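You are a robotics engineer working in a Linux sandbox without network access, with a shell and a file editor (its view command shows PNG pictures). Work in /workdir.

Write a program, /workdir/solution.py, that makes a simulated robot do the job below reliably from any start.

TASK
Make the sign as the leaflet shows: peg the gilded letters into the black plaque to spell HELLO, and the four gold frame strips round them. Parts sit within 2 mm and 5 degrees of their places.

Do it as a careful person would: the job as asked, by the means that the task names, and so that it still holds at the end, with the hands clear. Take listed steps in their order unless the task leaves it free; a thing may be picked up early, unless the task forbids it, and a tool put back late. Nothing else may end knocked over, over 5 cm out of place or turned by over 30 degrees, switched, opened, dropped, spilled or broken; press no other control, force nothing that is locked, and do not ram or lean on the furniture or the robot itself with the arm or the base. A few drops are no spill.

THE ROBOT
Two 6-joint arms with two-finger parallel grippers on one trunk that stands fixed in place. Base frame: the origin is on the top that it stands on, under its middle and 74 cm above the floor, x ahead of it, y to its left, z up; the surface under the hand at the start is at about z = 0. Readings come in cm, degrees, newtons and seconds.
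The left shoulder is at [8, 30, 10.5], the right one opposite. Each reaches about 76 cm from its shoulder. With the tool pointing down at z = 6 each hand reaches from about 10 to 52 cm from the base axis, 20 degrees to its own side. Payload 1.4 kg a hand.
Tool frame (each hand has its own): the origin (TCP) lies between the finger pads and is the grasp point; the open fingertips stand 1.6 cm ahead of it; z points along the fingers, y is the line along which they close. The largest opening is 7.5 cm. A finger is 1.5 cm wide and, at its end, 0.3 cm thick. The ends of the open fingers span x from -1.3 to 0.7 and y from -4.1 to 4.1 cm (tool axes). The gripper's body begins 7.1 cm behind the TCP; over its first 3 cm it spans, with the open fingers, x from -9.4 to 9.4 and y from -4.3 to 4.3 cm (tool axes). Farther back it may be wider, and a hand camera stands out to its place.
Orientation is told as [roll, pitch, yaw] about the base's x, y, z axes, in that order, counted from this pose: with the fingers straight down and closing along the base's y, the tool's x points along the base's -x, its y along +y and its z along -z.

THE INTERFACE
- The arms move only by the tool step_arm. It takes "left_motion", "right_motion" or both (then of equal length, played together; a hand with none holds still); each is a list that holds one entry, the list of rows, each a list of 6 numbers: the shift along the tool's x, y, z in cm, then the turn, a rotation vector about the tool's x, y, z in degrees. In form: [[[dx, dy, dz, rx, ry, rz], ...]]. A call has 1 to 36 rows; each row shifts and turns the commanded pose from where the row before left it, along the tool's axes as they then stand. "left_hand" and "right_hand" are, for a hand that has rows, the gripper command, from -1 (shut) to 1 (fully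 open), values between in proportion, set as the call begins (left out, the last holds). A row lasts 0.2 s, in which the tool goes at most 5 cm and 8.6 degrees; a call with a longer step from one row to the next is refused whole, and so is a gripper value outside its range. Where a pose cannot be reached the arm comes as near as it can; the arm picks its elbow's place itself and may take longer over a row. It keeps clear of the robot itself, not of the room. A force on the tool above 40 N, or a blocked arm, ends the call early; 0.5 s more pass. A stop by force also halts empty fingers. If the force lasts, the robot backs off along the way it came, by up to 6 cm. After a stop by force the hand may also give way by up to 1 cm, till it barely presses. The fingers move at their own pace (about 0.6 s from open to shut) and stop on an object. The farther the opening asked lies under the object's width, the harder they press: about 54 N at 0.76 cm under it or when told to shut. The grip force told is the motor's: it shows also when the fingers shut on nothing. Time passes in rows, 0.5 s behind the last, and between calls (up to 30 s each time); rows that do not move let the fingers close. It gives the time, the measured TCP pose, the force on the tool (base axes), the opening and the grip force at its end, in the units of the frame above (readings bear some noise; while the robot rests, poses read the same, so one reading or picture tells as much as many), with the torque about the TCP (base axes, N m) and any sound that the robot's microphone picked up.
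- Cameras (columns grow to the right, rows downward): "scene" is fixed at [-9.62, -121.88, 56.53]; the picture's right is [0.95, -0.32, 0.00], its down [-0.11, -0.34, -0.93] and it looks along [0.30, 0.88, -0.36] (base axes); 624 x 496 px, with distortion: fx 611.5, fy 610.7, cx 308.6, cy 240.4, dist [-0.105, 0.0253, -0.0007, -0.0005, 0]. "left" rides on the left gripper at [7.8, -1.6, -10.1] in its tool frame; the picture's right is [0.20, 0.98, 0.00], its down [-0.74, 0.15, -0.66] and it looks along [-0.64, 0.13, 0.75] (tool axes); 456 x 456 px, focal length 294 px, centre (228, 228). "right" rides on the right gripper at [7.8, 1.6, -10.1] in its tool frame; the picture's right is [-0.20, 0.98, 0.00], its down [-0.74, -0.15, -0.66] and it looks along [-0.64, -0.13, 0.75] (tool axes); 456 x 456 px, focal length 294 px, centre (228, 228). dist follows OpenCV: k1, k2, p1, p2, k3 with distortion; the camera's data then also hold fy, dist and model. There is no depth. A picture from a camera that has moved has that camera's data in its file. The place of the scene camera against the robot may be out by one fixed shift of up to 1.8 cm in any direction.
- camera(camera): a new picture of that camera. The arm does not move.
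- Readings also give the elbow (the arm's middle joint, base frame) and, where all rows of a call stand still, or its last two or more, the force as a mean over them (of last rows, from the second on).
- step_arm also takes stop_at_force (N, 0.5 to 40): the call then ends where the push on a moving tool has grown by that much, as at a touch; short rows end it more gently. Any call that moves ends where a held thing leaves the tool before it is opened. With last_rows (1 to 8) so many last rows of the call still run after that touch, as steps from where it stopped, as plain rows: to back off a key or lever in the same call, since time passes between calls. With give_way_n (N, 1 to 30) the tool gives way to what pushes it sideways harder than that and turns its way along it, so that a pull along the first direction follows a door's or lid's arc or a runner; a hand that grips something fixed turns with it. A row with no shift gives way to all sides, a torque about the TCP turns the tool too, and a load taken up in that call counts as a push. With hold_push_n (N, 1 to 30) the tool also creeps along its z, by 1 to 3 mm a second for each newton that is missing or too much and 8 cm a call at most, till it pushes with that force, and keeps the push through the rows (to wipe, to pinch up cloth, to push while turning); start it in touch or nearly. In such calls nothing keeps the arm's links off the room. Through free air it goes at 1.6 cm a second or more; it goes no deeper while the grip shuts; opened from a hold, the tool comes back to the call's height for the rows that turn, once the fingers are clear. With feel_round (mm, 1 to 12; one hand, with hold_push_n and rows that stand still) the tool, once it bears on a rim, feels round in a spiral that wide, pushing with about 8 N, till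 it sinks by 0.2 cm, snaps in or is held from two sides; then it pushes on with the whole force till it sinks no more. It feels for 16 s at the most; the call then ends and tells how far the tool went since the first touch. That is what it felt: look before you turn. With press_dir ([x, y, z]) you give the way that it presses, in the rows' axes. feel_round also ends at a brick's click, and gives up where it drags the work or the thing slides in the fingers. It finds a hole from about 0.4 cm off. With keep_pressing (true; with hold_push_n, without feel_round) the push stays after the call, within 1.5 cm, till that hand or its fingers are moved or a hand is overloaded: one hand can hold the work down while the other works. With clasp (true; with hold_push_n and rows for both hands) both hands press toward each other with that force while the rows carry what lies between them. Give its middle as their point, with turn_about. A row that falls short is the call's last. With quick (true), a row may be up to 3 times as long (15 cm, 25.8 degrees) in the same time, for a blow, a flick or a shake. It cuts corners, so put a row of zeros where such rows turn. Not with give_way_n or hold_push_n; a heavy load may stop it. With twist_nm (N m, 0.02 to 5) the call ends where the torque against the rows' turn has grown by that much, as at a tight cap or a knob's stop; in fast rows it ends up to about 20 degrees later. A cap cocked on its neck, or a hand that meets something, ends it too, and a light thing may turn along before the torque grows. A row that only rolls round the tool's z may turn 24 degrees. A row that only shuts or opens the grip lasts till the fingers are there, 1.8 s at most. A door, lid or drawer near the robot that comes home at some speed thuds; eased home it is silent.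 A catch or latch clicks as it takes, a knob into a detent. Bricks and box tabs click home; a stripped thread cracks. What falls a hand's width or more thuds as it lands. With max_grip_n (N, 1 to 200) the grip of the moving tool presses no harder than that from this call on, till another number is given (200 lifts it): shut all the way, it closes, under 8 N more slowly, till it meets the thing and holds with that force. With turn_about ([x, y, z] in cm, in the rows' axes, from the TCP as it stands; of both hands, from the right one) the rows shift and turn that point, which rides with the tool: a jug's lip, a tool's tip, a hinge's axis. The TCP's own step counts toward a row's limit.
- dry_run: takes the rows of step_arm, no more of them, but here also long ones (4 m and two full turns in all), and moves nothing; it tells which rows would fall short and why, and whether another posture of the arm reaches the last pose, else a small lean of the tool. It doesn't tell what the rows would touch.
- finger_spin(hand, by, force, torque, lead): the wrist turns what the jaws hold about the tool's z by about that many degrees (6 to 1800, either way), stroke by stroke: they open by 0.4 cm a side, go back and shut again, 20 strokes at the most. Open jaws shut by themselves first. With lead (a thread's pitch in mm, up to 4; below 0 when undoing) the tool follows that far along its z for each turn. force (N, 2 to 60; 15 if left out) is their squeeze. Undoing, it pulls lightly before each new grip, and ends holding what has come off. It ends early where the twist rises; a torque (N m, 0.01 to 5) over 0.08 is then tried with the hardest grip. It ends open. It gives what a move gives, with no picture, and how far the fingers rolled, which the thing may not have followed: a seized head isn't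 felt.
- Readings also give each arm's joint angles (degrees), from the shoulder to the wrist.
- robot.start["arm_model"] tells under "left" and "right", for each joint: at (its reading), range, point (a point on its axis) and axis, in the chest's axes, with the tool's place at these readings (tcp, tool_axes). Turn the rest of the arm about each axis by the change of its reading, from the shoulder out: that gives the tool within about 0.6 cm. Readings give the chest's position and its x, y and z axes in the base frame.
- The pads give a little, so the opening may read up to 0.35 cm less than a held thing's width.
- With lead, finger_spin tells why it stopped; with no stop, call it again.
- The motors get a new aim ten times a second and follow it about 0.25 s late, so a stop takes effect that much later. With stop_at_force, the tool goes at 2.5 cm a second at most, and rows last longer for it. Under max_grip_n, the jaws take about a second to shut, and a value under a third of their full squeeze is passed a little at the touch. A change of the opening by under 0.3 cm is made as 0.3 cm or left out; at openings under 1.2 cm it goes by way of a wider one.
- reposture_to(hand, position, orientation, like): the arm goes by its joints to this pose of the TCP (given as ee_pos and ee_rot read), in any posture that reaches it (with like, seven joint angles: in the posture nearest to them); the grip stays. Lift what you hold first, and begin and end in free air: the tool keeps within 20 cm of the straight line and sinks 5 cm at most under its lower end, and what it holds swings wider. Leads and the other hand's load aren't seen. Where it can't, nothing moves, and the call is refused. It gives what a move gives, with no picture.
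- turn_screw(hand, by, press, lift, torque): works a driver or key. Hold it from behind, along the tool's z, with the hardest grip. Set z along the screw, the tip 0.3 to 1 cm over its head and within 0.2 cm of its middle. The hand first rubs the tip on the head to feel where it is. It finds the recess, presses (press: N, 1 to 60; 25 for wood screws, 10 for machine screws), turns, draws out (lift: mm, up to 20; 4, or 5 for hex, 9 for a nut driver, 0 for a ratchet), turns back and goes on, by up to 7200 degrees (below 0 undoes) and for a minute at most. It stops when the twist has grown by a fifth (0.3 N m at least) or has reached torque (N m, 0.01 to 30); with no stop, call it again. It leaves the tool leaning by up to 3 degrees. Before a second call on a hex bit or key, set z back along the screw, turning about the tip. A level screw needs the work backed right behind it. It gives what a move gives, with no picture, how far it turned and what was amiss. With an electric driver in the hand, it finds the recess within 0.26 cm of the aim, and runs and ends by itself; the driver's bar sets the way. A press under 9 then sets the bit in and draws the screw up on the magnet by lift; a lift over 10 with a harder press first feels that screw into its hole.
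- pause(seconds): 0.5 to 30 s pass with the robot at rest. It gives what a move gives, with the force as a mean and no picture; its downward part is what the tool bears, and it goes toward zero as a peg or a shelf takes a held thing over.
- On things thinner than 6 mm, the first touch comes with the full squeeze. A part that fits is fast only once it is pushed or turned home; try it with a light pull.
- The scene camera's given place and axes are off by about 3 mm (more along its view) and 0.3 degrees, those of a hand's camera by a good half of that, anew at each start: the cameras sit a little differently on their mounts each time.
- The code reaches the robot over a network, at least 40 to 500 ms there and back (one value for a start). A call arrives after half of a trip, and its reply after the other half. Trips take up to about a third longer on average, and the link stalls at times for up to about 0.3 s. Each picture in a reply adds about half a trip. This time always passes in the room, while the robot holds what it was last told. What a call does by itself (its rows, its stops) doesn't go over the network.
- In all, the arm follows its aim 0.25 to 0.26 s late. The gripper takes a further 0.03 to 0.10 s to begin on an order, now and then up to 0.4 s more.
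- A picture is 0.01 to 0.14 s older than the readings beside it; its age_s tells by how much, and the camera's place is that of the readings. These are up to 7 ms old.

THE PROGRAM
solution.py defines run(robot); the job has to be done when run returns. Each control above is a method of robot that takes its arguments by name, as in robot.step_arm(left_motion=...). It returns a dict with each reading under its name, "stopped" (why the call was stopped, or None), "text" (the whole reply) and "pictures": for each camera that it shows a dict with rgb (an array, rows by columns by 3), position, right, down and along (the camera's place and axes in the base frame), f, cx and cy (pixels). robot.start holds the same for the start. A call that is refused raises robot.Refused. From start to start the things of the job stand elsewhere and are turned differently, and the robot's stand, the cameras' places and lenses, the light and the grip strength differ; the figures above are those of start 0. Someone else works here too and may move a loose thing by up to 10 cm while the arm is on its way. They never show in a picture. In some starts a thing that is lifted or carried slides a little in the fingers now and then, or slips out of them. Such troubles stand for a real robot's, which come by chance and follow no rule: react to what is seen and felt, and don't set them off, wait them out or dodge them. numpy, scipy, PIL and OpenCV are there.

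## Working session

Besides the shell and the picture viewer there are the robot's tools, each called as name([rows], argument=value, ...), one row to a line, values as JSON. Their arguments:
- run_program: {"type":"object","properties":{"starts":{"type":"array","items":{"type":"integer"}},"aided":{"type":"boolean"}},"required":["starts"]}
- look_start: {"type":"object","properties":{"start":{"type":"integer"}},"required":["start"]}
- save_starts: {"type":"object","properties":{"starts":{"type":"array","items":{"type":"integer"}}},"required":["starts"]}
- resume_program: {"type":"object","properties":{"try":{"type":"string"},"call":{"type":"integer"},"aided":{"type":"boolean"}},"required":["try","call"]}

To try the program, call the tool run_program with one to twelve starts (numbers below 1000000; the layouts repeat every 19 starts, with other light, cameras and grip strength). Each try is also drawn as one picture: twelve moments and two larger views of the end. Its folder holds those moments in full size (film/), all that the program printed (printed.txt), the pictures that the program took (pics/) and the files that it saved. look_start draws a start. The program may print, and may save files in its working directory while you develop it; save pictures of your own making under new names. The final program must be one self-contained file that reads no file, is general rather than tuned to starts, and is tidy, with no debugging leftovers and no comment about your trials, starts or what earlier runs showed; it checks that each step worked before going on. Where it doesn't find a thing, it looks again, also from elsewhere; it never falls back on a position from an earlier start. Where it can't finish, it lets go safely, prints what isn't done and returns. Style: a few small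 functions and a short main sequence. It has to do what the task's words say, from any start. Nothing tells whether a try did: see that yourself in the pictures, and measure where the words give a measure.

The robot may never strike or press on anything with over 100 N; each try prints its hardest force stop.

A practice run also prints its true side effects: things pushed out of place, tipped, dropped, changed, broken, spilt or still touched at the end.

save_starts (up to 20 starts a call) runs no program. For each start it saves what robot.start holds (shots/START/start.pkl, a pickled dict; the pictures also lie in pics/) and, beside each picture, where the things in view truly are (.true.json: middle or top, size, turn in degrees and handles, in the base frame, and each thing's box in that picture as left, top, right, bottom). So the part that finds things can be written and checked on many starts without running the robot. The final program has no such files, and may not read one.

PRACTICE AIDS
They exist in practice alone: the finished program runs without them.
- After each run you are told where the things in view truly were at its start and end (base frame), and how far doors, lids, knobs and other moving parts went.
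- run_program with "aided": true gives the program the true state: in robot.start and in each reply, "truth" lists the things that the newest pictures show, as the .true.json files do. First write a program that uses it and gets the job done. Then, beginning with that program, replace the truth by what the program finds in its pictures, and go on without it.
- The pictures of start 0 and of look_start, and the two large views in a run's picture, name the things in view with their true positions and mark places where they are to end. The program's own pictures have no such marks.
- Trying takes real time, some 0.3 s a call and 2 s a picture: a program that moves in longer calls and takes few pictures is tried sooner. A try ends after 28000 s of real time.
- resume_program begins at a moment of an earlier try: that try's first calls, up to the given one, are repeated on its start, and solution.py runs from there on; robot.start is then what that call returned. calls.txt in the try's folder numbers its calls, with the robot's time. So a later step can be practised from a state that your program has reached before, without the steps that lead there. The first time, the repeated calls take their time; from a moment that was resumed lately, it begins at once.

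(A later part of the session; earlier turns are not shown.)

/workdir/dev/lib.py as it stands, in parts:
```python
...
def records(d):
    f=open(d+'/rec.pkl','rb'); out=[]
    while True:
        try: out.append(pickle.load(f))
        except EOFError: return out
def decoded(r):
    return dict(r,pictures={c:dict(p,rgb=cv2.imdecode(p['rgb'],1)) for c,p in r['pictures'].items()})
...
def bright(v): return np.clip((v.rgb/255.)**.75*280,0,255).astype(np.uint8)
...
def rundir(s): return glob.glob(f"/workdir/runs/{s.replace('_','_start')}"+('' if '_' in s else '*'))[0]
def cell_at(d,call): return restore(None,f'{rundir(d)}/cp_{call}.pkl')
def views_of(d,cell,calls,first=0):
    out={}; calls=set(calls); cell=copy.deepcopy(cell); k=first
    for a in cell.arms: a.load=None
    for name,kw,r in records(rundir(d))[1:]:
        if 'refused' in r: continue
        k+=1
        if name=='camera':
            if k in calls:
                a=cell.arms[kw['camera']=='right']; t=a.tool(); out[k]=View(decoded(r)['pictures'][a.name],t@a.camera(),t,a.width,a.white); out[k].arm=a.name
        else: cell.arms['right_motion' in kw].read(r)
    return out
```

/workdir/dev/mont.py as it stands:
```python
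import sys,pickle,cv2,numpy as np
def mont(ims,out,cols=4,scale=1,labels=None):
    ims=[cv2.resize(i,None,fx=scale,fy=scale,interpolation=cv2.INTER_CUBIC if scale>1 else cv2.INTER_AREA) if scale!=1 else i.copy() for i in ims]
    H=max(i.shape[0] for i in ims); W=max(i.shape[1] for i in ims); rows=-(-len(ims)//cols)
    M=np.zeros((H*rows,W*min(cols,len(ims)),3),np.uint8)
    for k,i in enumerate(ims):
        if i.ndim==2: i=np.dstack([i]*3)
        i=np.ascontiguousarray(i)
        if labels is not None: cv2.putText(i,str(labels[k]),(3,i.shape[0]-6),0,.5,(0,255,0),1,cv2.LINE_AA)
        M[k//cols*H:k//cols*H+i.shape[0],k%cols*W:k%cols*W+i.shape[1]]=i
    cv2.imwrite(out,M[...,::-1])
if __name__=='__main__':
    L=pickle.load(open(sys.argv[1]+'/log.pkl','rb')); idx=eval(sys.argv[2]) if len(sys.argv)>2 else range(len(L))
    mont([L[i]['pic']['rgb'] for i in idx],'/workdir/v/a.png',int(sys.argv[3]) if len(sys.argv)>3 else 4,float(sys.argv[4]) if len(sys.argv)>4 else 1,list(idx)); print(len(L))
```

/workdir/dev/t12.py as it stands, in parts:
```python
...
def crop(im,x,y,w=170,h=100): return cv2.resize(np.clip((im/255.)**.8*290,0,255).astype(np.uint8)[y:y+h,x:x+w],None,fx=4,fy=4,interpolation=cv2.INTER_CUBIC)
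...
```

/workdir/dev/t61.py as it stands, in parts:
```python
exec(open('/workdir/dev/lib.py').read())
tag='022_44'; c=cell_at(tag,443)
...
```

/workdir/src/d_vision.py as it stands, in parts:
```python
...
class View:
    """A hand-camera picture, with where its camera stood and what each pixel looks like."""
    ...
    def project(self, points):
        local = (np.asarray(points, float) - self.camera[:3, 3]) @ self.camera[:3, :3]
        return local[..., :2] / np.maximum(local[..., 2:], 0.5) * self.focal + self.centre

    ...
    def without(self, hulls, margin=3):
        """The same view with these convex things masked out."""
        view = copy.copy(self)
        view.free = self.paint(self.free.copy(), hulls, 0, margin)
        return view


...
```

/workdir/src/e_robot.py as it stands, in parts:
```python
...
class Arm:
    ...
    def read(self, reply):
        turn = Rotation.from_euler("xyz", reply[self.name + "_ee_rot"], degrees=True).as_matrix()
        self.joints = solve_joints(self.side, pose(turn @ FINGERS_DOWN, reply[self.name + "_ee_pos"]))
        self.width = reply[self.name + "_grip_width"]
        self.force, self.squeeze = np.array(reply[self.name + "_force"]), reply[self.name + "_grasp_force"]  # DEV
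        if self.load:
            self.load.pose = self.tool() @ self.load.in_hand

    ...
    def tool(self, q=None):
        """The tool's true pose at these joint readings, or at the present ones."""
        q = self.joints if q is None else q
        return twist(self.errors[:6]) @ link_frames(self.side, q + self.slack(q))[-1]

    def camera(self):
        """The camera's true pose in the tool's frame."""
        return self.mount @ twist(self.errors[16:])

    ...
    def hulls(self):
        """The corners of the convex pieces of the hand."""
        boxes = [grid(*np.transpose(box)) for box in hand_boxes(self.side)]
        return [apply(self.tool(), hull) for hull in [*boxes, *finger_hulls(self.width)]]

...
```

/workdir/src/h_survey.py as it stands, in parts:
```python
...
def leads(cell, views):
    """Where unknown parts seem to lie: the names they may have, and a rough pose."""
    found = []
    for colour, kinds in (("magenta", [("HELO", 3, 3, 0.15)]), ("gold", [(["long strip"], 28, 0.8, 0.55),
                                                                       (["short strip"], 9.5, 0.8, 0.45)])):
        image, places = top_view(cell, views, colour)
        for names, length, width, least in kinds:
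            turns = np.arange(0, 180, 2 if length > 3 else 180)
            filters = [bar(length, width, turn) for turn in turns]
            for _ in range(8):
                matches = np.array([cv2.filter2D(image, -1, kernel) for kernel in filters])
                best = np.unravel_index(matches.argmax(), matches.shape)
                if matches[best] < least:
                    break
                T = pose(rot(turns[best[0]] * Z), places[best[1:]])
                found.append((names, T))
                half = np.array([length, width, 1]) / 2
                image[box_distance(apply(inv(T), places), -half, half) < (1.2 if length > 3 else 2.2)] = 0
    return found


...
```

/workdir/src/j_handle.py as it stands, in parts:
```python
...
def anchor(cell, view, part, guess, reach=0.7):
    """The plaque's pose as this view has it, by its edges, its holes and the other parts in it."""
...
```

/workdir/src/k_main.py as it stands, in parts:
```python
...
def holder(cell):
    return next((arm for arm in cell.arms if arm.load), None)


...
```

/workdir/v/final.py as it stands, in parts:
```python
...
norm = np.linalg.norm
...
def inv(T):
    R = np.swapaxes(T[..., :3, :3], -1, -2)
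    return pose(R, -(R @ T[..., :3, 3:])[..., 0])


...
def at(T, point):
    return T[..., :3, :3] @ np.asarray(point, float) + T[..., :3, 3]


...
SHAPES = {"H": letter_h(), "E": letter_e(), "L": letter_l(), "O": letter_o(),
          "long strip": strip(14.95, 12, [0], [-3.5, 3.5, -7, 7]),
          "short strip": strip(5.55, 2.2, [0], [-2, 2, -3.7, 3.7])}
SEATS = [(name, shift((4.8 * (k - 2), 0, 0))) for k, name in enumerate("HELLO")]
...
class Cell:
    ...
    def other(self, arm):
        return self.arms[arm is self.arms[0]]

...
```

View /workdir/v/a.png

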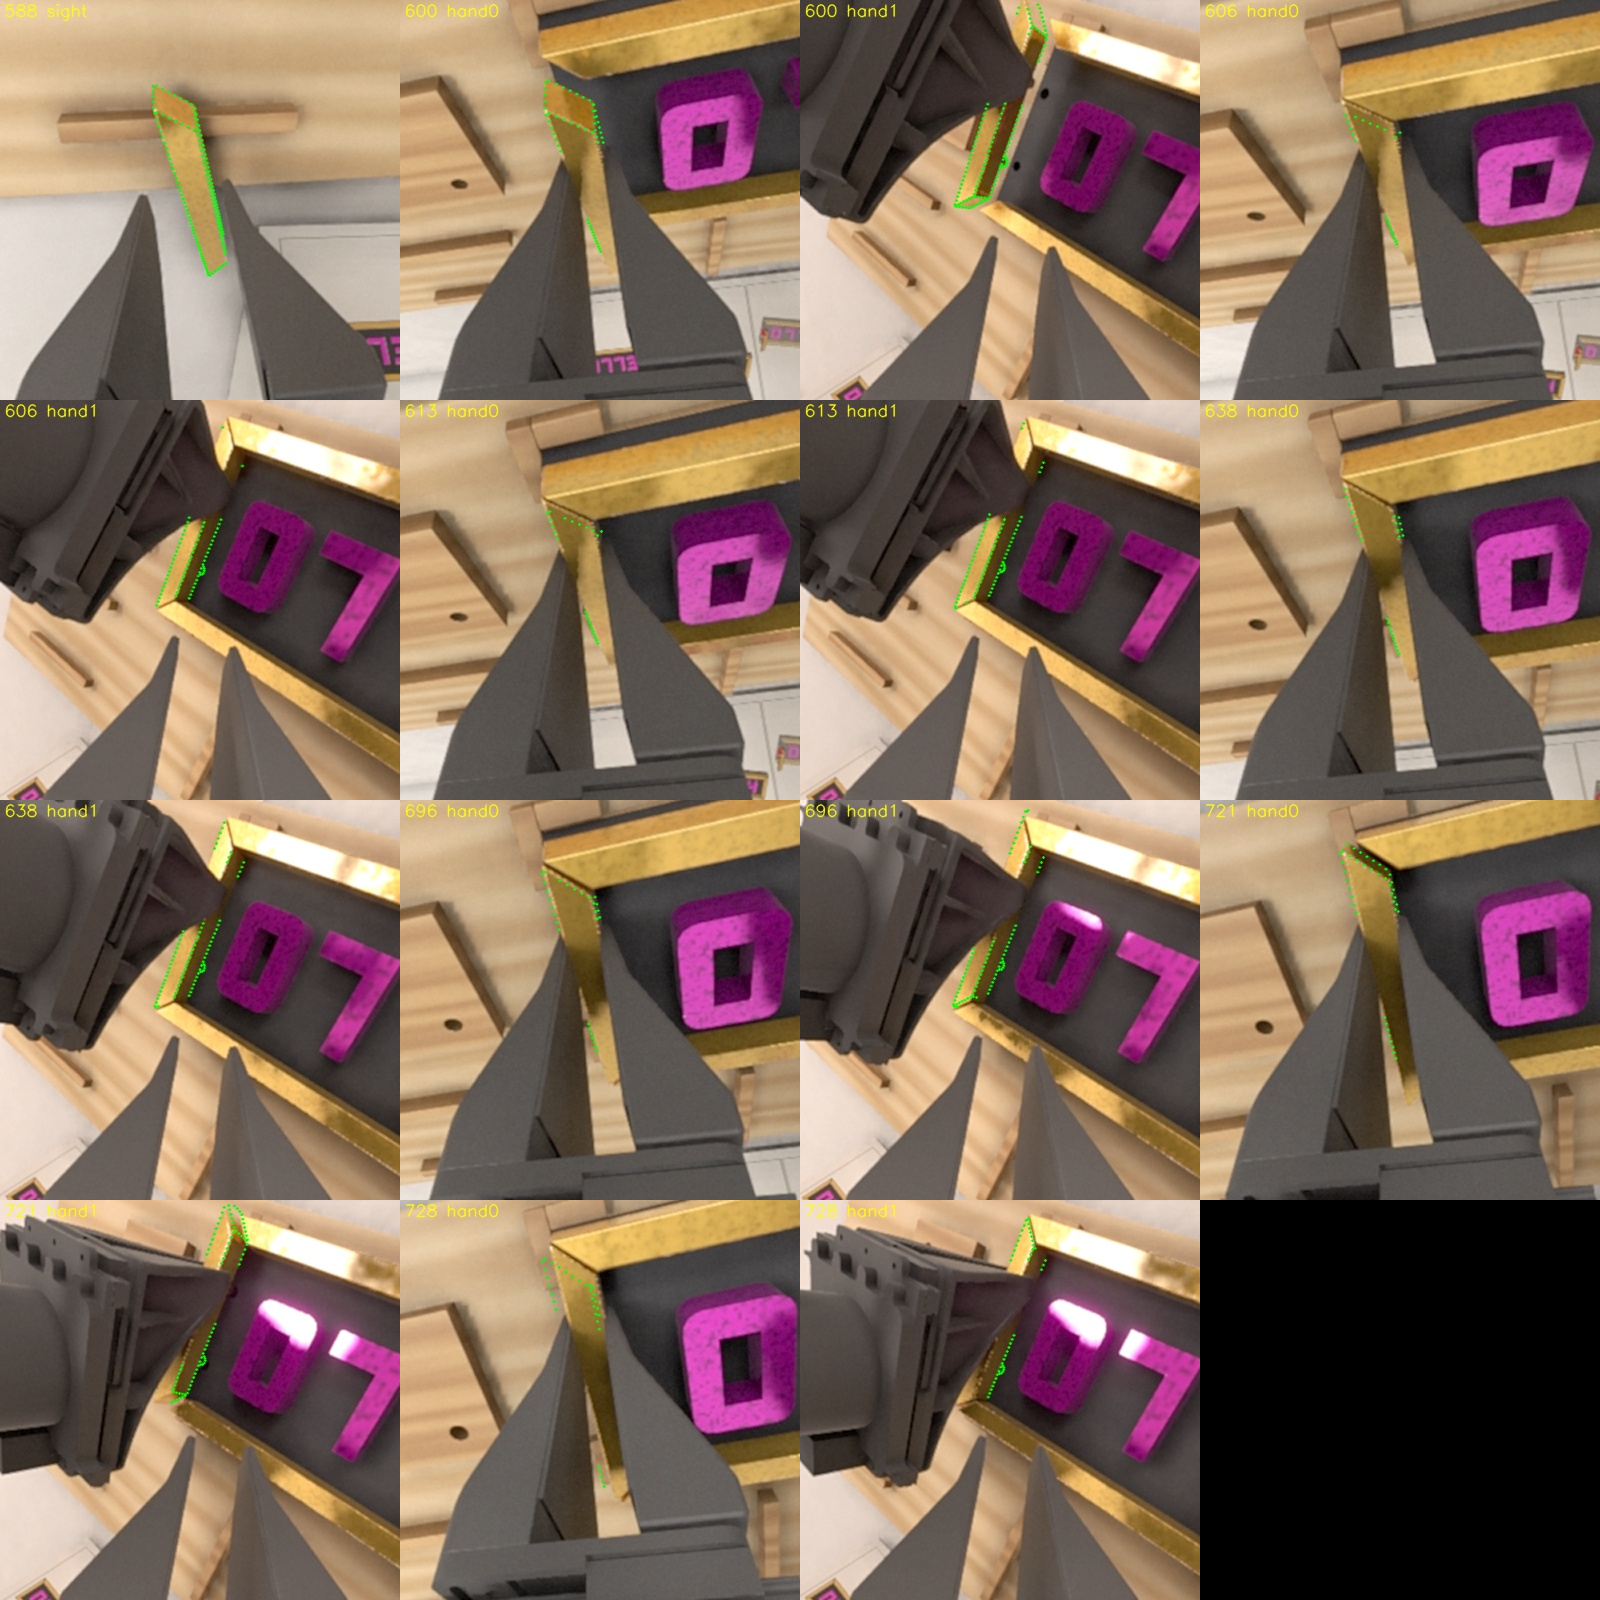

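```bash
cd /workdir; cat > dev/t62.py <<'E'
exec(open('/workdir/dev/lib.py').read())
R=records(rundir('023_63')); k=0
for name,kw,r in R[1:]:
    if 'refused' in r: continue
    k+=1
    if (600<=k<=612 or 719<=k<=734) and name!='camera':
        arm='right' if 'right_motion' in kw else 'left'
        print(k,arm,len(kw[arm+'_motion'][0]),{a:b for a,b in kw.items() if 'motion' not in a},r.get(arm+'_ee_pos'),r.get(arm+'_ee_rot'),r.get(arm+'_force'),r.get(arm+'_grip_width'),r['t'])
        if k in (730,731,732): print(r['text'][:400].replace('\n',' | '))
c=cell_at('023_63',594); vs=views_of('023_63',c,[598,600,603,605,606,612,613,727,728]); print({k:v.arm for k,v in vs.items()})
seat=c.plaque@SEATS[7][1]; print(seat[:3,3],(c.plaque@SEATS[8][1])[:3,3])
ims=[]
for k in (603,606,613,728):
    v=vs[k]; p=v.project(seat[:3,3]).round().astype(int); ims.append(cv2.resize(bright(v)[max(p[1]-90,0):,p[0]-50:p[0]+50][:180],None,fx=4,fy=4,interpolation=cv2.INTER_CUBIC))
cv2.imwrite('/workdir/v/a.png',np.hstack(ims)[...,::-1])
E
python dev/t62.py
```

```text
601 right 7 {} [27.93, -29.44, 5.7] [-1.5, -16.6, 0.0] [0.3, -0.4, 1.5] 1.09 1076.4
604 right 6 {'stop_at_force': 10} [27.89, -29.39, 4.58] [-1.6, -16.5, 0.0] [0.9, -1.2, 10.8] 1.09 1078.6
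607 right 1 {'right_hand': -0.5146666666666666} [27.9, -29.46, 4.41] [-1.8, -16.5, -0.2] [1.9, 0.7, 4.1] 1.82 1080.0
608 right 8 {} [28.02, -28.91, 4.76] [-2.1, -17.0, 0.0] [-0.1, -1.6, -2.1] 1.82 1082.2
609 right 10 {} [27.86, -29.75, 4.79] [-1.5, -16.2, 0.1] [-3.1, 0.9, -1.1] 1.82 1084.7
610 right 4 {} [27.83, -29.43, 4.78] [-1.3, -16.3, -0.5] [1.2, -1.2, 1.2] 1.82 1086.1
611 right 1 {'right_hand': -1.0} [27.83, -29.44, 4.77] [-1.3, -16.3, -0.6] [1.3, -0.3, 1.3] 1.12 1087.1
719 right 8 {'stop_at_force': 10} [27.9, -29.77, 5.04] [-0.1, 10.2, -0.9] [4.0, 0.2, 9.2] 1.09 1187.5
722 right 1 {'right_hand': -0.5146666666666666} [27.95, -29.77, 5.11] [-0.1, 10.1, -0.9] [-0.1, 0.7, -0.4] 1.82 1190.1
723 right 12 {} [27.75, -28.94, 4.14] [-0.4, 10.6, -0.6] [-0.5, -2.2, 2.2] 1.82 1193.1
724 right 10 {} [28.03, -29.93, 4.35] [-0.2, 10.2, -1.1] [-3.5, 2.2, -0.2] 1.82 1195.7
725 right 6 {} [27.88, -29.3, 4.31] [0.3, 10.4, -1.0] [4.7, -0.4, -0.3] 1.82 1197.4
726 right 1 {'right_hand': -1.0} [27.86, -29.31, 4.32] [0.4, 10.4, -0.8] [5.0, -1.3, 1.5] 1.12 1198.4
729 left 25 {} [18.14, 49.17, 22.96] [-2.2, -25.6, 62.2] [1.0, 1.6, 2.0] 1.78 1204.5
730 right 4 {} [27.84, -29.29, 7.32] [0.6, 10.3, 0.0] [-0.4, 0.1, -4.3] 1.12 1205.9
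t: 1205.9 | left_ee_pos: [18.07, 49.12, 22.94] | left_ee_rot: [-2.0, -25.6, 62.2] | left_force: [1.3, 1.1, 3.2] | left_moment: [-0.03, -0.04, 0.05] | left_grip_width: 1.78 | left_grasp_force: 0.1 | left_joint angles: [-58.7, -18.8, 0.0, 96.7, 76.4, 89.5, 3.1] | left_elbow: [2.62, 24.39, 35.52] | right_ee_pos: [27.84, -29.29, 7.32] | right_ee_rot: [0.6, 10.3, 0.0] | right_force: [-0.4, 0.1, -4.3] | right_moment: [-0.04, 0
731 right 3 {} [28.05, -29.91, 9.06] [-1.1, 10.1, -0.1] [-1.1, 0.4, -6.9] 1.12 1207.1
t: 1207.1 | left_ee_pos: [18.06, 49.12, 22.93] | left_ee_rot: [-2.0, -25.6, 62.2] | left_force: [0.4, 1.6, 1.8] | left_moment: [0.0, -0.05, 0.0] | left_grip_width: 1.78 | left_grasp_force: 0.2 | left_joint angles: [-58.7, -18.8, 0.0, 96.7, 76.4, 89.5, 3.1] | left_elbow: [2.62, 24.39, 35.52] | right_ee_pos: [28.05, -29.91, 9.06] | right_ee_rot: [-1.1, 10.1, -0.1] | right_force: [-1.1, 0.4, -6.9] | right_moment: [-0.49, 0.
732 right 20 {} [17.64, -3.22, 11.04] [-2.7, 12.0, 96.6] [0.4, 0.1, 0.0] 0.0 1211.8
t: 1211.8 | left_ee_pos: [18.05, 49.12, 22.92] | left_ee_rot: [-1.8, -25.6, 62.1] | left_force: [-1.4, 0.2, -0.3] | left_moment: [-0.01, -0.02, -0.02] | left_grip_width: 1.78 | left_grasp_force: 0.0 | left_joint angles: [-58.6, -18.8, 0.0, 96.7, 76.4, 89.7, 3.1] | left_elbow: [2.62, 24.39, 35.52] | right_ee_pos: [17.64, -3.22, 11.04] | right_ee_rot: [-2.7, 12.0, 96.6] | right_force: [0.4, 0.1, 0.0] | right_moment: [-0.01
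733 left 1 {} [18.06, 49.12, 22.92] [-1.8, -25.6, 62.1] [0.9, 0.6, -0.2] 1.78 1212.5
734 right 1 {} [17.64, -3.23, 11.04] [-2.7, 12.0, 96.6] [-0.5, -0.1, 0.0] 0.0 1213.3
{598: 'left', 600: 'left', 603: 'left', 605: 'right', 606: 'left', 612: 'right', 613: 'left', 727: 'right', 728: 'left'}
[29.46 -0.48  2.4 ] [ 29.25 -29.28   2.4 ]Traceback (most recent call last):
  File "/workdir/dev/t62.py", line 14, in <module>
    v=vs[k]; p=v.project(seat[:3,3]).round().astype(int); ims.append(cv2.resize(bright(v)[max(p[1]-90,0):,p[0]-50:p[0]+50][:180],None,fx=4,fy=4,interpolation=cv2.INTER_CUBIC))
                                                                     ~~~~~~~~~~^^^^^^^^^^^^^^^^^^^^^^^^^^^^^^^^^^^^^^^^^^^^^^^^^^^^^^^^^^^^^^^^^^^^^^^^^^^^^^^^^^^^^^^^^^^^^^^
cv2.error: OpenCV(4.12.0) /io/opencv/modules/imgproc/src/resize.cpp:4208: error: (-215:Assertion failed) !ssize.empty() in function 'resize'
```

View /workdir/v/a.png

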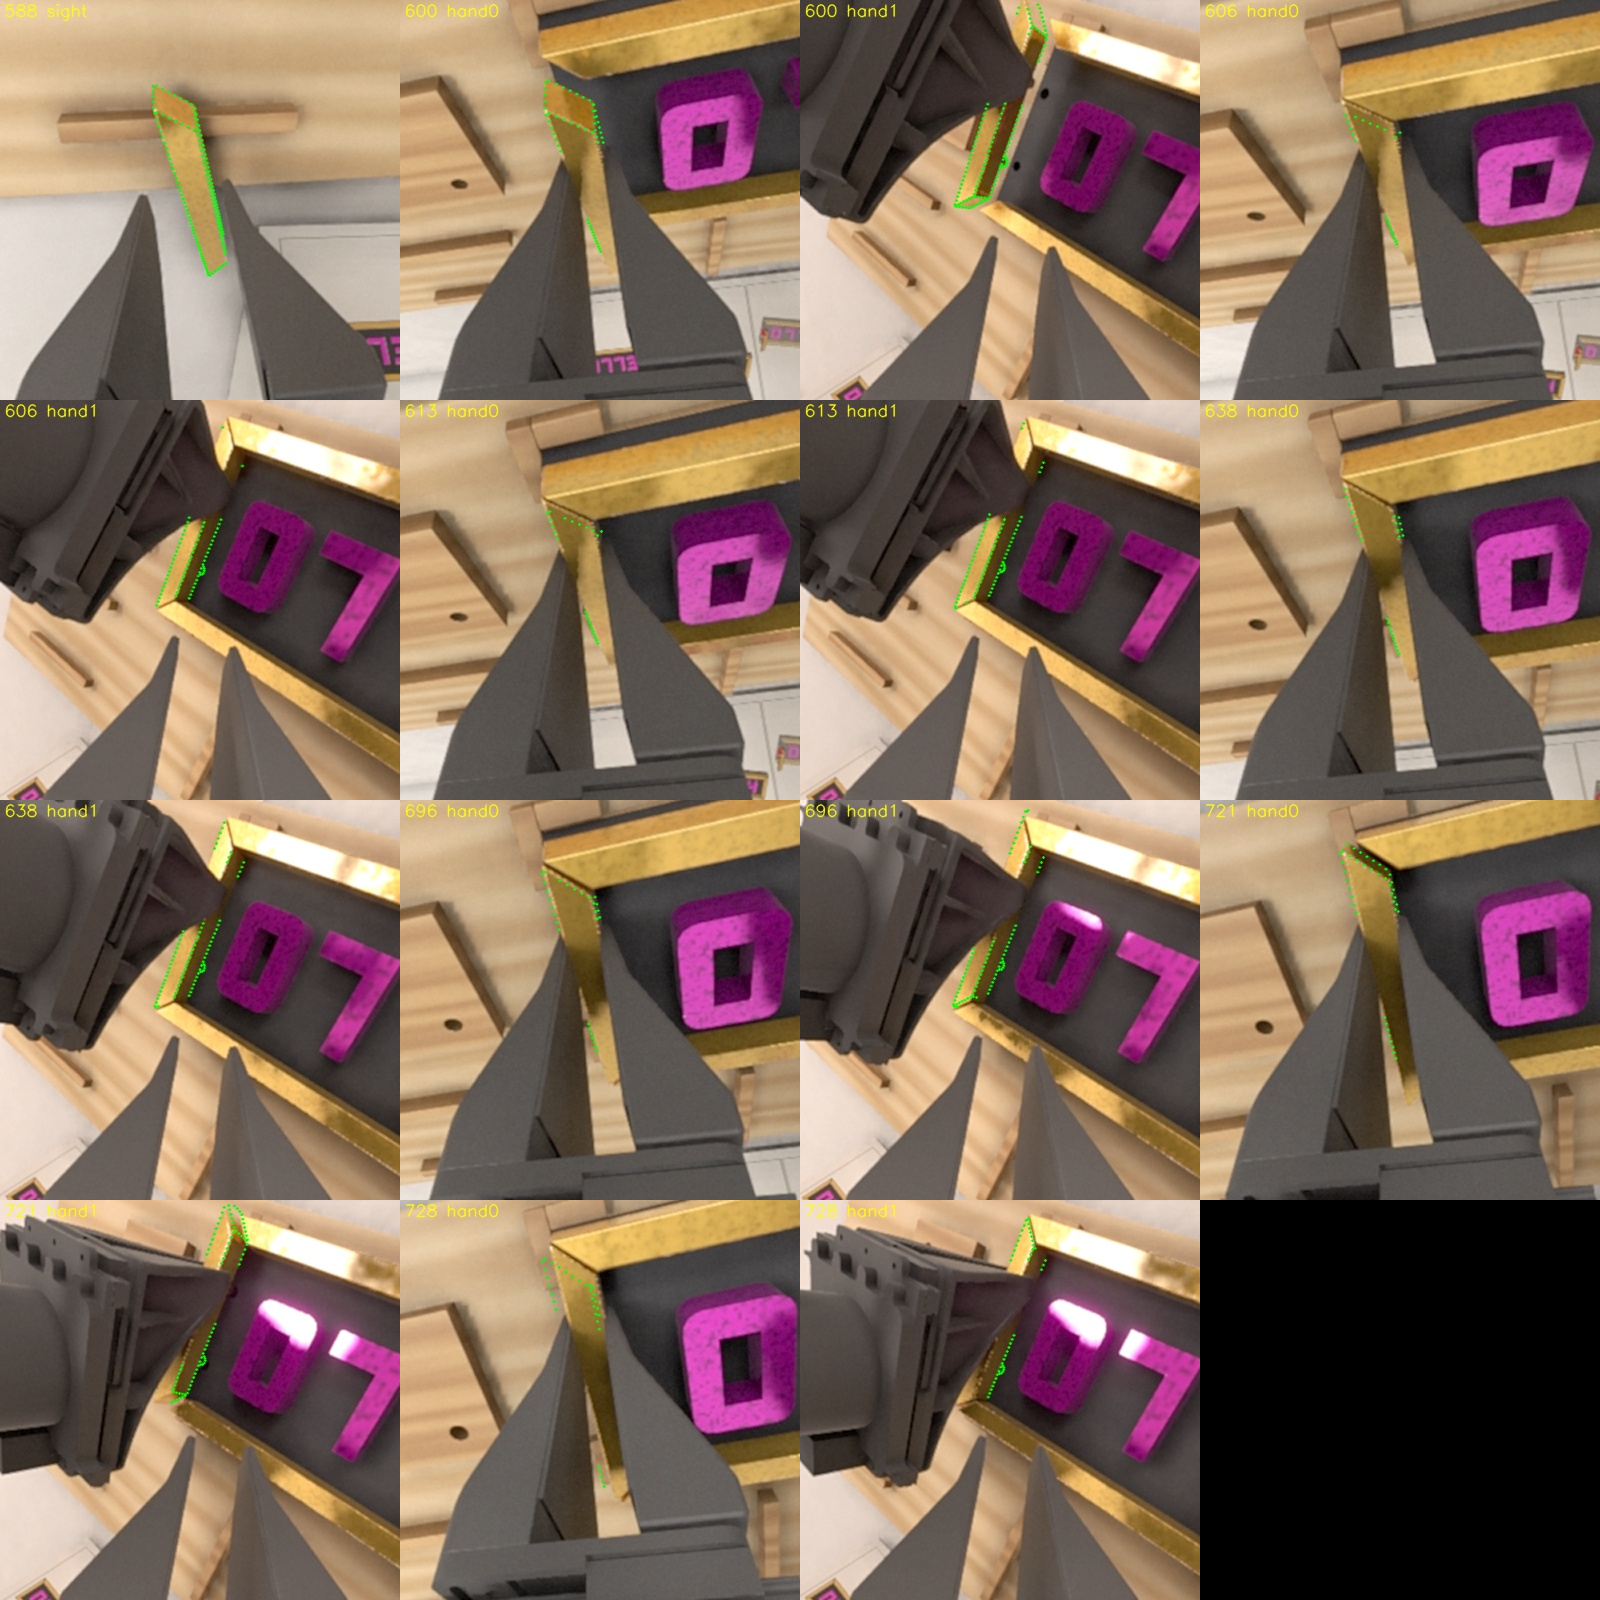

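```bash
cd /workdir; cat > dev/t63.py <<'E'
exec(open('/workdir/dev/lib.py').read())
c=cell_at('023_63',594); vs=views_of('023_63',c,[598,599,600,602,603,605,606,612,613,727,728])
seat=c.plaque@SEATS[8][1]; sh=SHAPES['short strip']
ims=[];ims2=[]
for k in (598,603,606,613,728):
    v=vs[k]; p=v.project(seat[:3,3]).round().astype(int); crop=lambda im: cv2.resize(im[max(p[1]-100,0):,p[0]-45:p[0]+35][:180],None,fx=4,fy=4,interpolation=cv2.INTER_CUBIC)
    ims.append(crop(bright(v))); ims2.append(crop(np.repeat((v.maps['gold']*255).astype(np.uint8)[...,None],3,2)))
cv2.imwrite('/workdir/v/a.png',np.vstack([np.hstack(ims),np.hstack(ims2)])[...,::-1])
print(vs[606].camera[:3,3]-seat[:3,3])
E
python dev/t63.py
```

```text
[-0.97 15.96 20.89]
```

View /workdir/v/a.png

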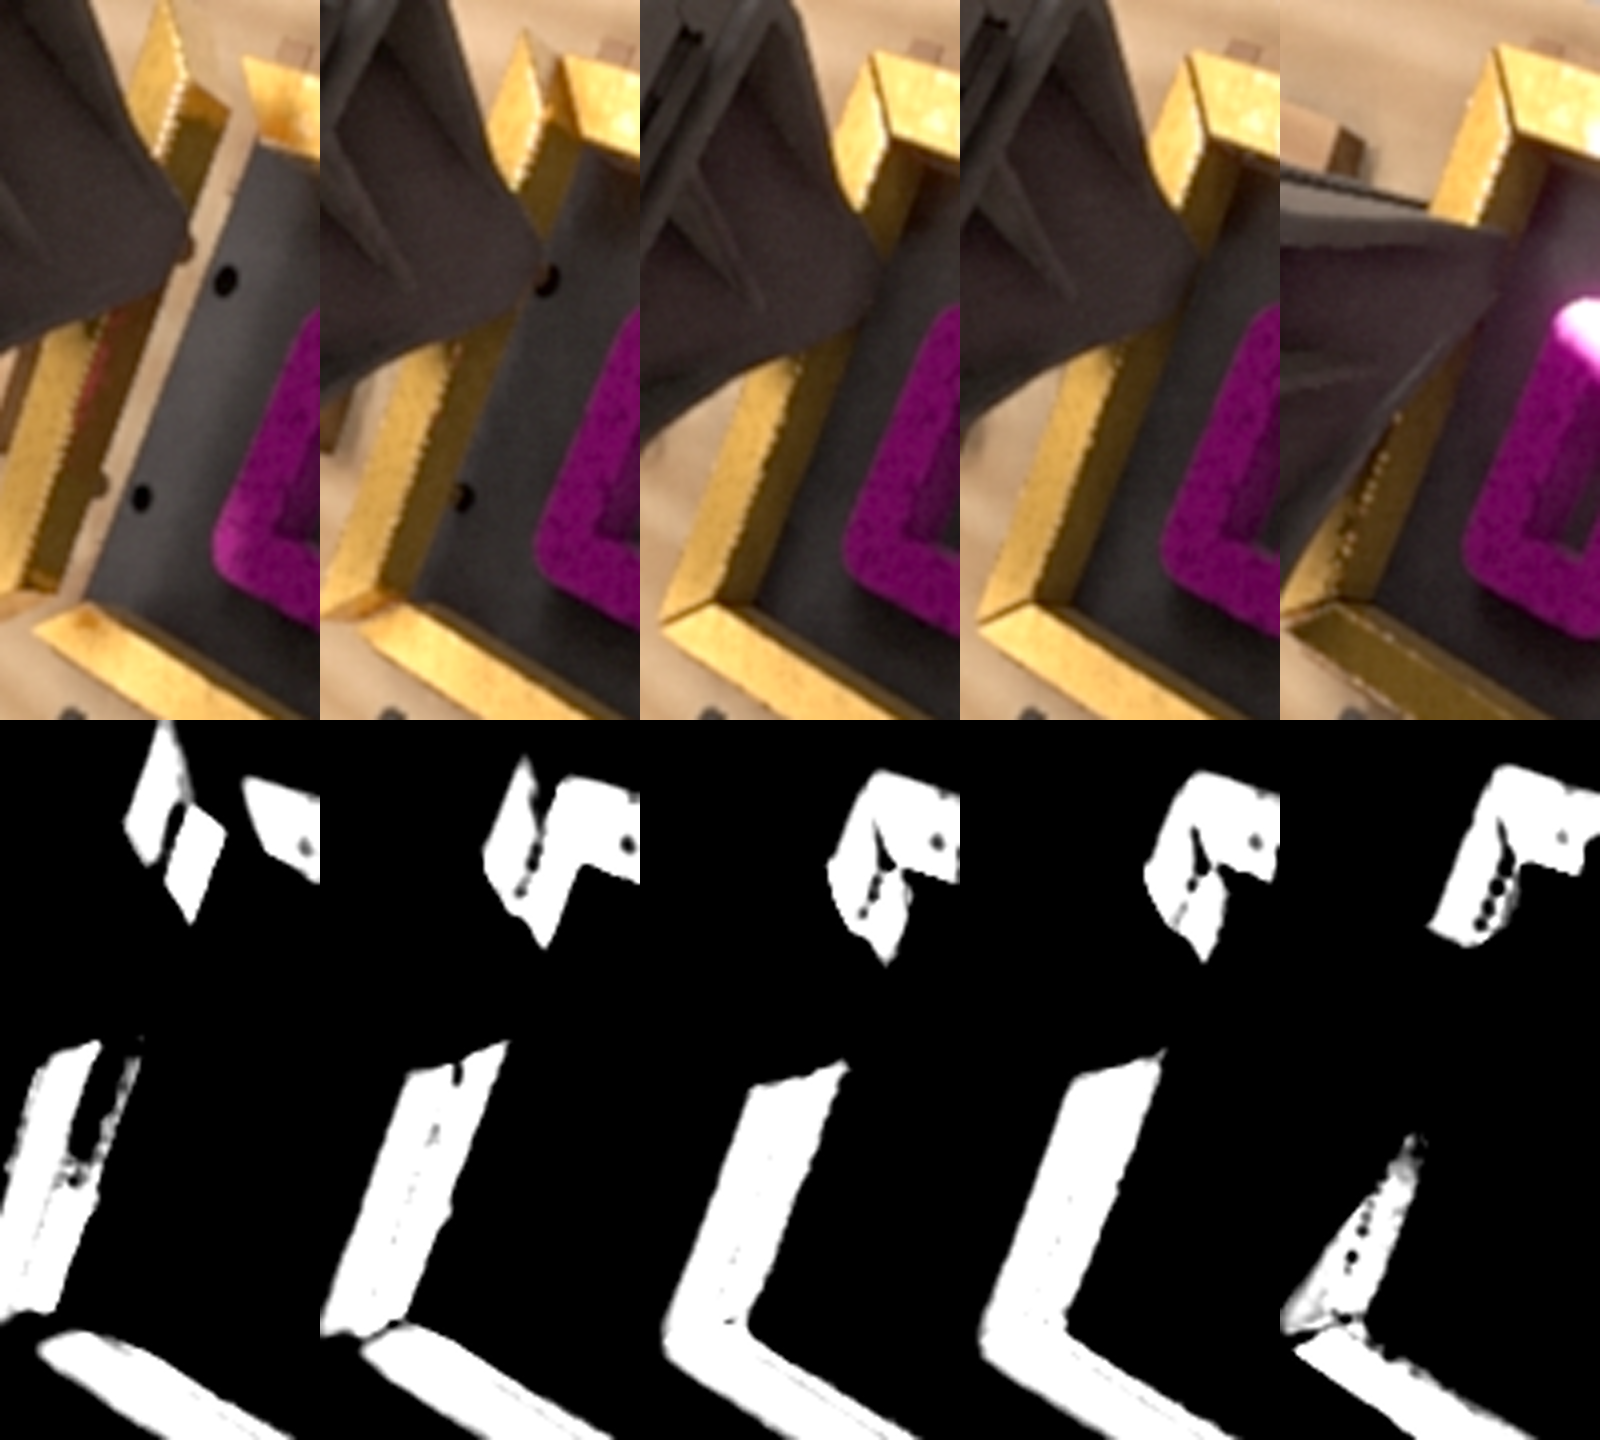

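```bash
cd /workdir; cat > dev/t64.py <<'E'
# helper camera drift: re-anchor every helper picture, by replaying the recorded insertions
exec(open('/workdir/dev/lib.py').read())
import re
def log(*a): pass
class Rep(Replay):
    def __init__(s,R,k): s.R=[R[0]]+[x for x in R[1:] if 'refused' not in x[2]]; s.k=k; s.stop=10**9
_sw=sight_work
def sight_work(cell,arm,plaque,helper):
    k=arm.robot.k; part=arm.load
    if helper is not None and arm.robot.R[k+2][0]=='camera':
        o=cell.other(arm); pic=decoded(arm.robot.R[k+2][2])['pictures'][o.name]; t=o.tool()
        v=View(pic,cell.plaque@helper,t,o.width,o.white); v=v.without(arm.hulls())
        try:
            P=anchor(cell,v,part,cell.plaque,.5); H=inv(P)@v.camera
            s=at(inv(cell.plaque),at(part.pose,0*Z)); a=at(inv(H),s); b=at(inv(helper),s)
            d=(a[:2]/a[2]-b[:2]/b[2])*b[2]; out.append(f'{norm(d):.2f}')
        except Setback: out.append('fail')
    return _sw(cell,arm,plaque,helper)
for tag in sys.argv[1:]:
    d=rundir(tag); R=records(d); L=open(d+'/log.txt').read()
    for call in map(int,re.findall(r'\[(\d+) \d+\] == checkpoint peg',L)):
        c=cell_at(tag,call); arm=holder(c); part=arm.load
        if 'strip' not in part.name: continue
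        rb=Rep(R,call); out=[]
        for a in c.arms: a.robot=rb
        # follow the recorded calls: pairs of pictures (own, helper)
        k=call; helper=None; o=c.other(arm)
        while k+2<len(rb.R):
            k+=1; name,kw,r=rb.R[k]
            if name!='camera':
                c.arms['right_motion' in kw].read(r)
                if helper is not None and (o.name+'_motion') in kw: break
            elif kw['camera']==o.name:
                t=o.tool(); v=View(decoded(r)['pictures'][o.name],t@o.camera(),t,o.width,o.white).without(arm.hulls())
                try: P=anchor(c,v,part,c.plaque,.5)
                except Setback: out.append('fail'); continue
                H=inv(P)@v.camera
                if helper is None: helper=H; continue
                s=at(inv(c.plaque),at(part.pose,0*Z)); a=at(inv(H),s); b=at(inv(helper),s)
                out.append(f'{norm((a[:2]/a[2]-b[:2]/b[2])*b[2]):.2f}')
        print(tag,call,part.name,' '.join(out),flush=True)
E
(OMP_NUM_THREADS=1 python dev/t64.py 023_63 023_58 023_64 023_68 023_57 023_75 > v/r1.txt 2>&1 &); OMP_NUM_THREADS=1 python dev/t64.py 023_65 023_69 023_70 023_71 023_73 023_74 > v/r2.txt 2>&1; sleep 15; cat v/r1.txt v/r2.txt
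```

```text
023_63 450 long strip 0.02 0.08 0.10 0.10 0.11 0.11
023_63 498 long strip 0.01 0.01 0.03 0.03
023_63 552 short strip 0.02 0.03 0.03 0.05
023_63 594 short strip 0.01 0.03 0.20 0.24 0.25 0.29 0.28 0.28 0.28 0.27 0.27 0.27 0.27 0.29 0.28 0.28 0.27 0.27 0.27 0.30 0.31 0.33 0.31 0.31 0.52 0.53 0.49 0.46 0.45 0.44 0.45 0.45 0.48
023_63 768 short strip fail fail fail fail fail
023_63 778 short strip fail fail fail fail
023_63 788 short strip fail fail fail
023_63 798 short strip fail fail
023_63 808 short strip fail
023_58 356 long strip 0.01 0.12 0.14 0.18 0.19
023_58 397 long strip 0.02 0.05 0.07 0.08
023_58 486 short strip 0.00 0.04 0.08 0.09
023_58 523 short strip 0.03 0.03 0.04 0.08 0.09 0.10 0.11
023_64 373 long strip 0.11 0.11 0.11 0.11 0.12
023_64 416 long strip 0.02 0.02 0.03
023_64 452 short strip 0.03 0.15 0.55 0.55 0.17
023_64 525 short strip 0.04 0.03 0.02 0.02 0.01 0.03
023_68 389 long strip 0.02 0.05 0.07 0.09
023_68 428 long strip 0.07 0.06 0.07 0.07 0.07
023_68 487 short strip 0.07 0.09 0.08 0.09 0.09
023_68 548 short strip 0.03 0.03 0.03
023_68 598 short strip 0.05 0.05 0.06 0.07
023_57 396 long strip 0.00 0.00 0.01 0.10
023_57 439 long strip 0.00 0.06 0.08
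023_57 476 short strip 0.01 0.57 0.57 0.57 0.59 0.19 0.20
023_57 598 short strip 0.00 0.01 0.04 0.05 0.05
023_75 451 long strip 0.02 0.03 0.03 0.04 0.04 0.04
023_75 501 long strip 0.01 0.04 0.05 0.06 0.06
023_75 544 short strip 0.05 0.09 0.08 0.09 0.09 0.12 0.12
023_75 593 short strip 0.02 0.07 0.09 0.12 0.12
023_65 375 long strip 0.02 0.01 0.03 0.04 0.06
023_65 419 long strip 0.07 0.05 0.04 0.03 0.03
023_65 464 short strip 0.05 0.51 0.51 0.51 0.19
023_65 534 short strip 0.03 0.02 0.02 0.03
023_69 388 long strip 0.02 0.07 0.09 0.10 0.10
023_69 430 long strip 0.01 0.05 0.07 0.09 0.10 0.10
023_69 499 short strip 0.01 0.06 0.08 0.12 0.14
023_69 558 short strip 0.01 0.02 0.04 0.05 0.03 0.05 0.07 0.03 0.20 0.20 0.20 0.20 0.21
023_70 363 long strip 0.01 0.01 0.03 0.03 0.04 0.05
023_70 412 long strip 0.01 0.04 0.04 0.06 0.05 0.06
023_70 495 short strip 0.01 0.06 0.04 0.07 0.07
023_70 539 short strip 0.01 0.03 0.03 0.01 0.02
023_71 332 long strip 0.00 0.12 0.12 0.12 0.13 0.14 0.09
023_71 383 long strip 0.01 0.06 0.10 0.10
023_71 475 short strip 0.02 0.06 0.08 0.09 0.11 0.10
023_71 523 short strip 0.01 0.04 0.06 0.08 0.08 0.09
023_73 338 long strip 0.00 0.04 0.04 0.05 0.06
023_73 414 long strip 0.01 0.02 0.03 0.05
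023_73 453 short strip 0.01 0.06 0.07 0.09 0.12 0.13
023_73 496 short strip 0.01 0.07 0.09 0.10 0.10
023_74 331 long strip 0.03 0.02 0.05 0.05 0.07 0.07 0.07 0.08 0.09 0.09 0.10 0.10 0.08
023_74 405 long strip 0.03 0.06 0.10 0.10 0.10
023_74 491 short strip 0.02 0.07 0.08 0.08
023_74 528 short strip 0.01 0.01 0.01 0.01 0.03
```

```bash
cd /workdir; cat > dev/t65.py <<'E'
exec(open('/workdir/dev/lib.py').read())
import re
def log(*a): pass
for tag,call in [('023_63',594),('023_57',476),('023_64',452),('023_58',356),('023_69',558)]:
    R=[x for x in records(rundir(tag)) if 'refused' not in x[2]]
    c=cell_at(tag,call); arm=holder(c); part=arm.load; o=c.other(arm); k=call; first=None
    while k<call+50:
        k+=1; name,kw,r=R[k]
        if name!='camera':
            if first is not None and (o.name+'_motion') in kw: break
            for a in c.arms: a.read(r)
        elif kw['camera']==o.name:
            t=o.tool(); v=View(decoded(r)['pictures'][o.name],t@o.camera(),t,o.width,o.white).without(arm.hulls())
            P=anchor(c,v,part,c.plaque,.5); s=at(inv(c.plaque),at(part.pose,0*Z))
            f=lambda H:(lambda a:a[:2]/a[2]*25)(at(inv(H),s))
            if first is None: first=(inv(P)@v.camera,inv(c.plaque)@v.camera,o.joints)
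            print(tag,k,'seen',f(inv(P)@v.camera)-f(first[0]),'read',f(inv(c.plaque)@v.camera)-f(first[1]),o.joints-first[2])
E
python dev/t65.py
```

```text
023_63 598 seen [0. 0.] read [0. 0.] [0. 0. 0. 0. 0. 0.]
023_63 600 seen [ 0.01 -0.  ] read [0. 0.] [0. 0. 0. 0. 0. 0.]
023_63 603 seen [ 0.01 -0.03] read [0.02 0.02] [ 0.01  0.17 -0.32  0.2   0.07 -0.03]
023_63 606 seen [-0.23 -0.03] read [-0.18  0.05] [ 0.   -0.07  0.36  0.01  0.05 -0.08]
023_63 613 seen [-0.27 -0.03] read [-0.22  0.07] [ 0.02 -0.09  0.49 -0.06  0.12 -0.11]
023_63 620 seen [-0.28 -0.03] read [-0.22  0.07] [ 0.02 -0.1   0.53 -0.09  0.12 -0.11]
023_63 623 seen [-0.33 -0.01] read [-0.24  0.06] [ 0.02 -0.11  0.57 -0.12  0.12 -0.11]
023_63 626 seen [-0.32 -0.  ] read [-0.23  0.06] [ 0.02 -0.11  0.57 -0.12  0.12 -0.11]
023_63 629 seen [-0.32 -0.  ] read [-0.23  0.06] [ 0.02 -0.11  0.57 -0.12  0.12 -0.11]
023_63 632 seen [-0.32  0.  ] read [-0.23  0.08] [ 0.03 -0.03  0.44 -0.02  0.19 -0.14]
023_63 635 seen [-0.31  0.  ] read [-0.23  0.08] [ 0.03 -0.02  0.4   0.01  0.19 -0.14]
023_63 638 seen [-0.3   0.01] read [-0.23  0.08] [-0.01 -0.1   0.61 -0.18  0.11 -0.14]
023_57 480 seen [0. 0.] read [0. 0.] [0. 0. 0. 0. 0. 0.]
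023_57 482 seen [0.   0.01] read [0. 0.] [0. 0. 0. 0. 0. 0.]
023_57 485 seen [0.29 0.52] read [0.01 0.05] [-0.01  0.15 -0.1   0.17  0.06  0.03]
023_57 488 seen [-0.13 -0.16] read [0.01 0.05] [-0.01  0.15 -0.1   0.17  0.06  0.03]
023_57 491 seen [0.29 0.54] read [0.01 0.07] [-0.02  0.12 -0.07  0.15  0.07  0.02]
023_57 494 seen [0.28 0.54] read [0.   0.09] [-0.01  0.19 -0.1   0.23  0.09  0.05]
023_57 497 seen [-0.15 -0.13] read [0.   0.06] [-0.    0.13 -0.08  0.17  0.06  0.04]
023_57 504 seen [-0.15 -0.14] read [-0.    0.05] [-0.    0.14 -0.06  0.15  0.06  0.04]
023_64 456 seen [0. 0.] read [0. 0.] [0. 0. 0. 0. 0. 0.]
023_64 458 seen [0.03 0.02] read [0. 0.] [0. 0. 0. 0. 0. 0.]
023_64 461 seen [0.55 0.4 ] read [ 0.03 -0.  ] [ 0.02  0.12 -0.03  0.    0.11  0.01]
023_64 464 seen [0.57 0.39] read [ 0.04 -0.02] [ 0.02  0.14 -0.06  0.01  0.11  0.01]
023_64 467 seen [0.57 0.36] read [ 0.05 -0.02] [ 0.02  0.16 -0.08  0.01  0.11  0.01]
023_64 470 seen [-0.05 -0.19] read [ 0.05 -0.02] [ 0.02  0.16 -0.08  0.01  0.11  0.01]
023_58 360 seen [0. 0.] read [0. 0.] [0. 0. 0. 0. 0. 0.]
023_58 362 seen [-0.01 -0.01] read [0. 0.] [0. 0. 0. 0. 0. 0.]
023_58 365 seen [-0.04  0.15] read [-0.   -0.03] [ 0.07  0.05 -0.02 -0.03  0.1   0.14]
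023_58 368 seen [-0.02  0.2 ] read [ 0.01 -0.  ] [ 0.08  0.04  0.04 -0.07  0.1   0.15]
023_58 371 seen [-0.03  0.24] read [0.03 0.03] [ 0.09  0.02  0.1  -0.11  0.11  0.16]
023_58 374 seen [-0.    0.23] read [0.01 0.06] [ 0.14  0.03  0.11 -0.14  0.14  0.2 ]
023_69 562 seen [0. 0.] read [0. 0.] [0. 0. 0. 0. 0. 0.]
023_69 564 seen [-0.   -0.02] read [0. 0.] [0. 0. 0. 0. 0. 0.]
023_69 567 seen [0.11 0.  ] read [-0.05 -0.03] [ 0.    0.08 -0.09  0.06 -0.09 -0.04]
023_69 570 seen [ 0.19 -0.01] read [-0.06 -0.04] [ 0.    0.1  -0.13  0.09 -0.09 -0.04]
023_69 573 seen [ 0.15 -0.01] read [-0.05 -0.05] [ 0.    0.12 -0.16  0.1  -0.09 -0.04]
023_69 576 seen [0.14 0.03] read [-0.06 -0.05] [ 0.02  0.11 -0.16  0.09 -0.09 -0.01]
023_69 579 seen [0.12 0.09] read [-0.05 -0.07] [-0.01  0.14 -0.2   0.13 -0.09 -0.06]
023_69 586 seen [0.06 0.08] read [-0.05 -0.07] [-0.01  0.14 -0.2   0.13 -0.09 -0.06]
023_69 589 seen [0.12 0.08] read [-0.04 -0.07] [-0.01  0.14 -0.2   0.13 -0.09 -0.06]
023_69 592 seen [0.23 0.08] read [-0.05 -0.07] [-0.01  0.14 -0.2   0.13 -0.09 -0.06]
023_69 595 seen [0.23 0.08] read [-0.05 -0.07] [ 0.    0.14 -0.19  0.11 -0.09 -0.04]
023_69 598 seen [0.22 0.09] read [-0.05 -0.07] [ 0.    0.14 -0.19  0.11 -0.09 -0.04]
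023_69 601 seen [0.22 0.1 ] read [-0.05 -0.07] [ 0.    0.14 -0.19  0.11 -0.09 -0.04]
023_69 608 seen [0.23 0.11] read [-0.05 -0.07] [ 0.    0.14 -0.19  0.11 -0.09 -0.04]
```

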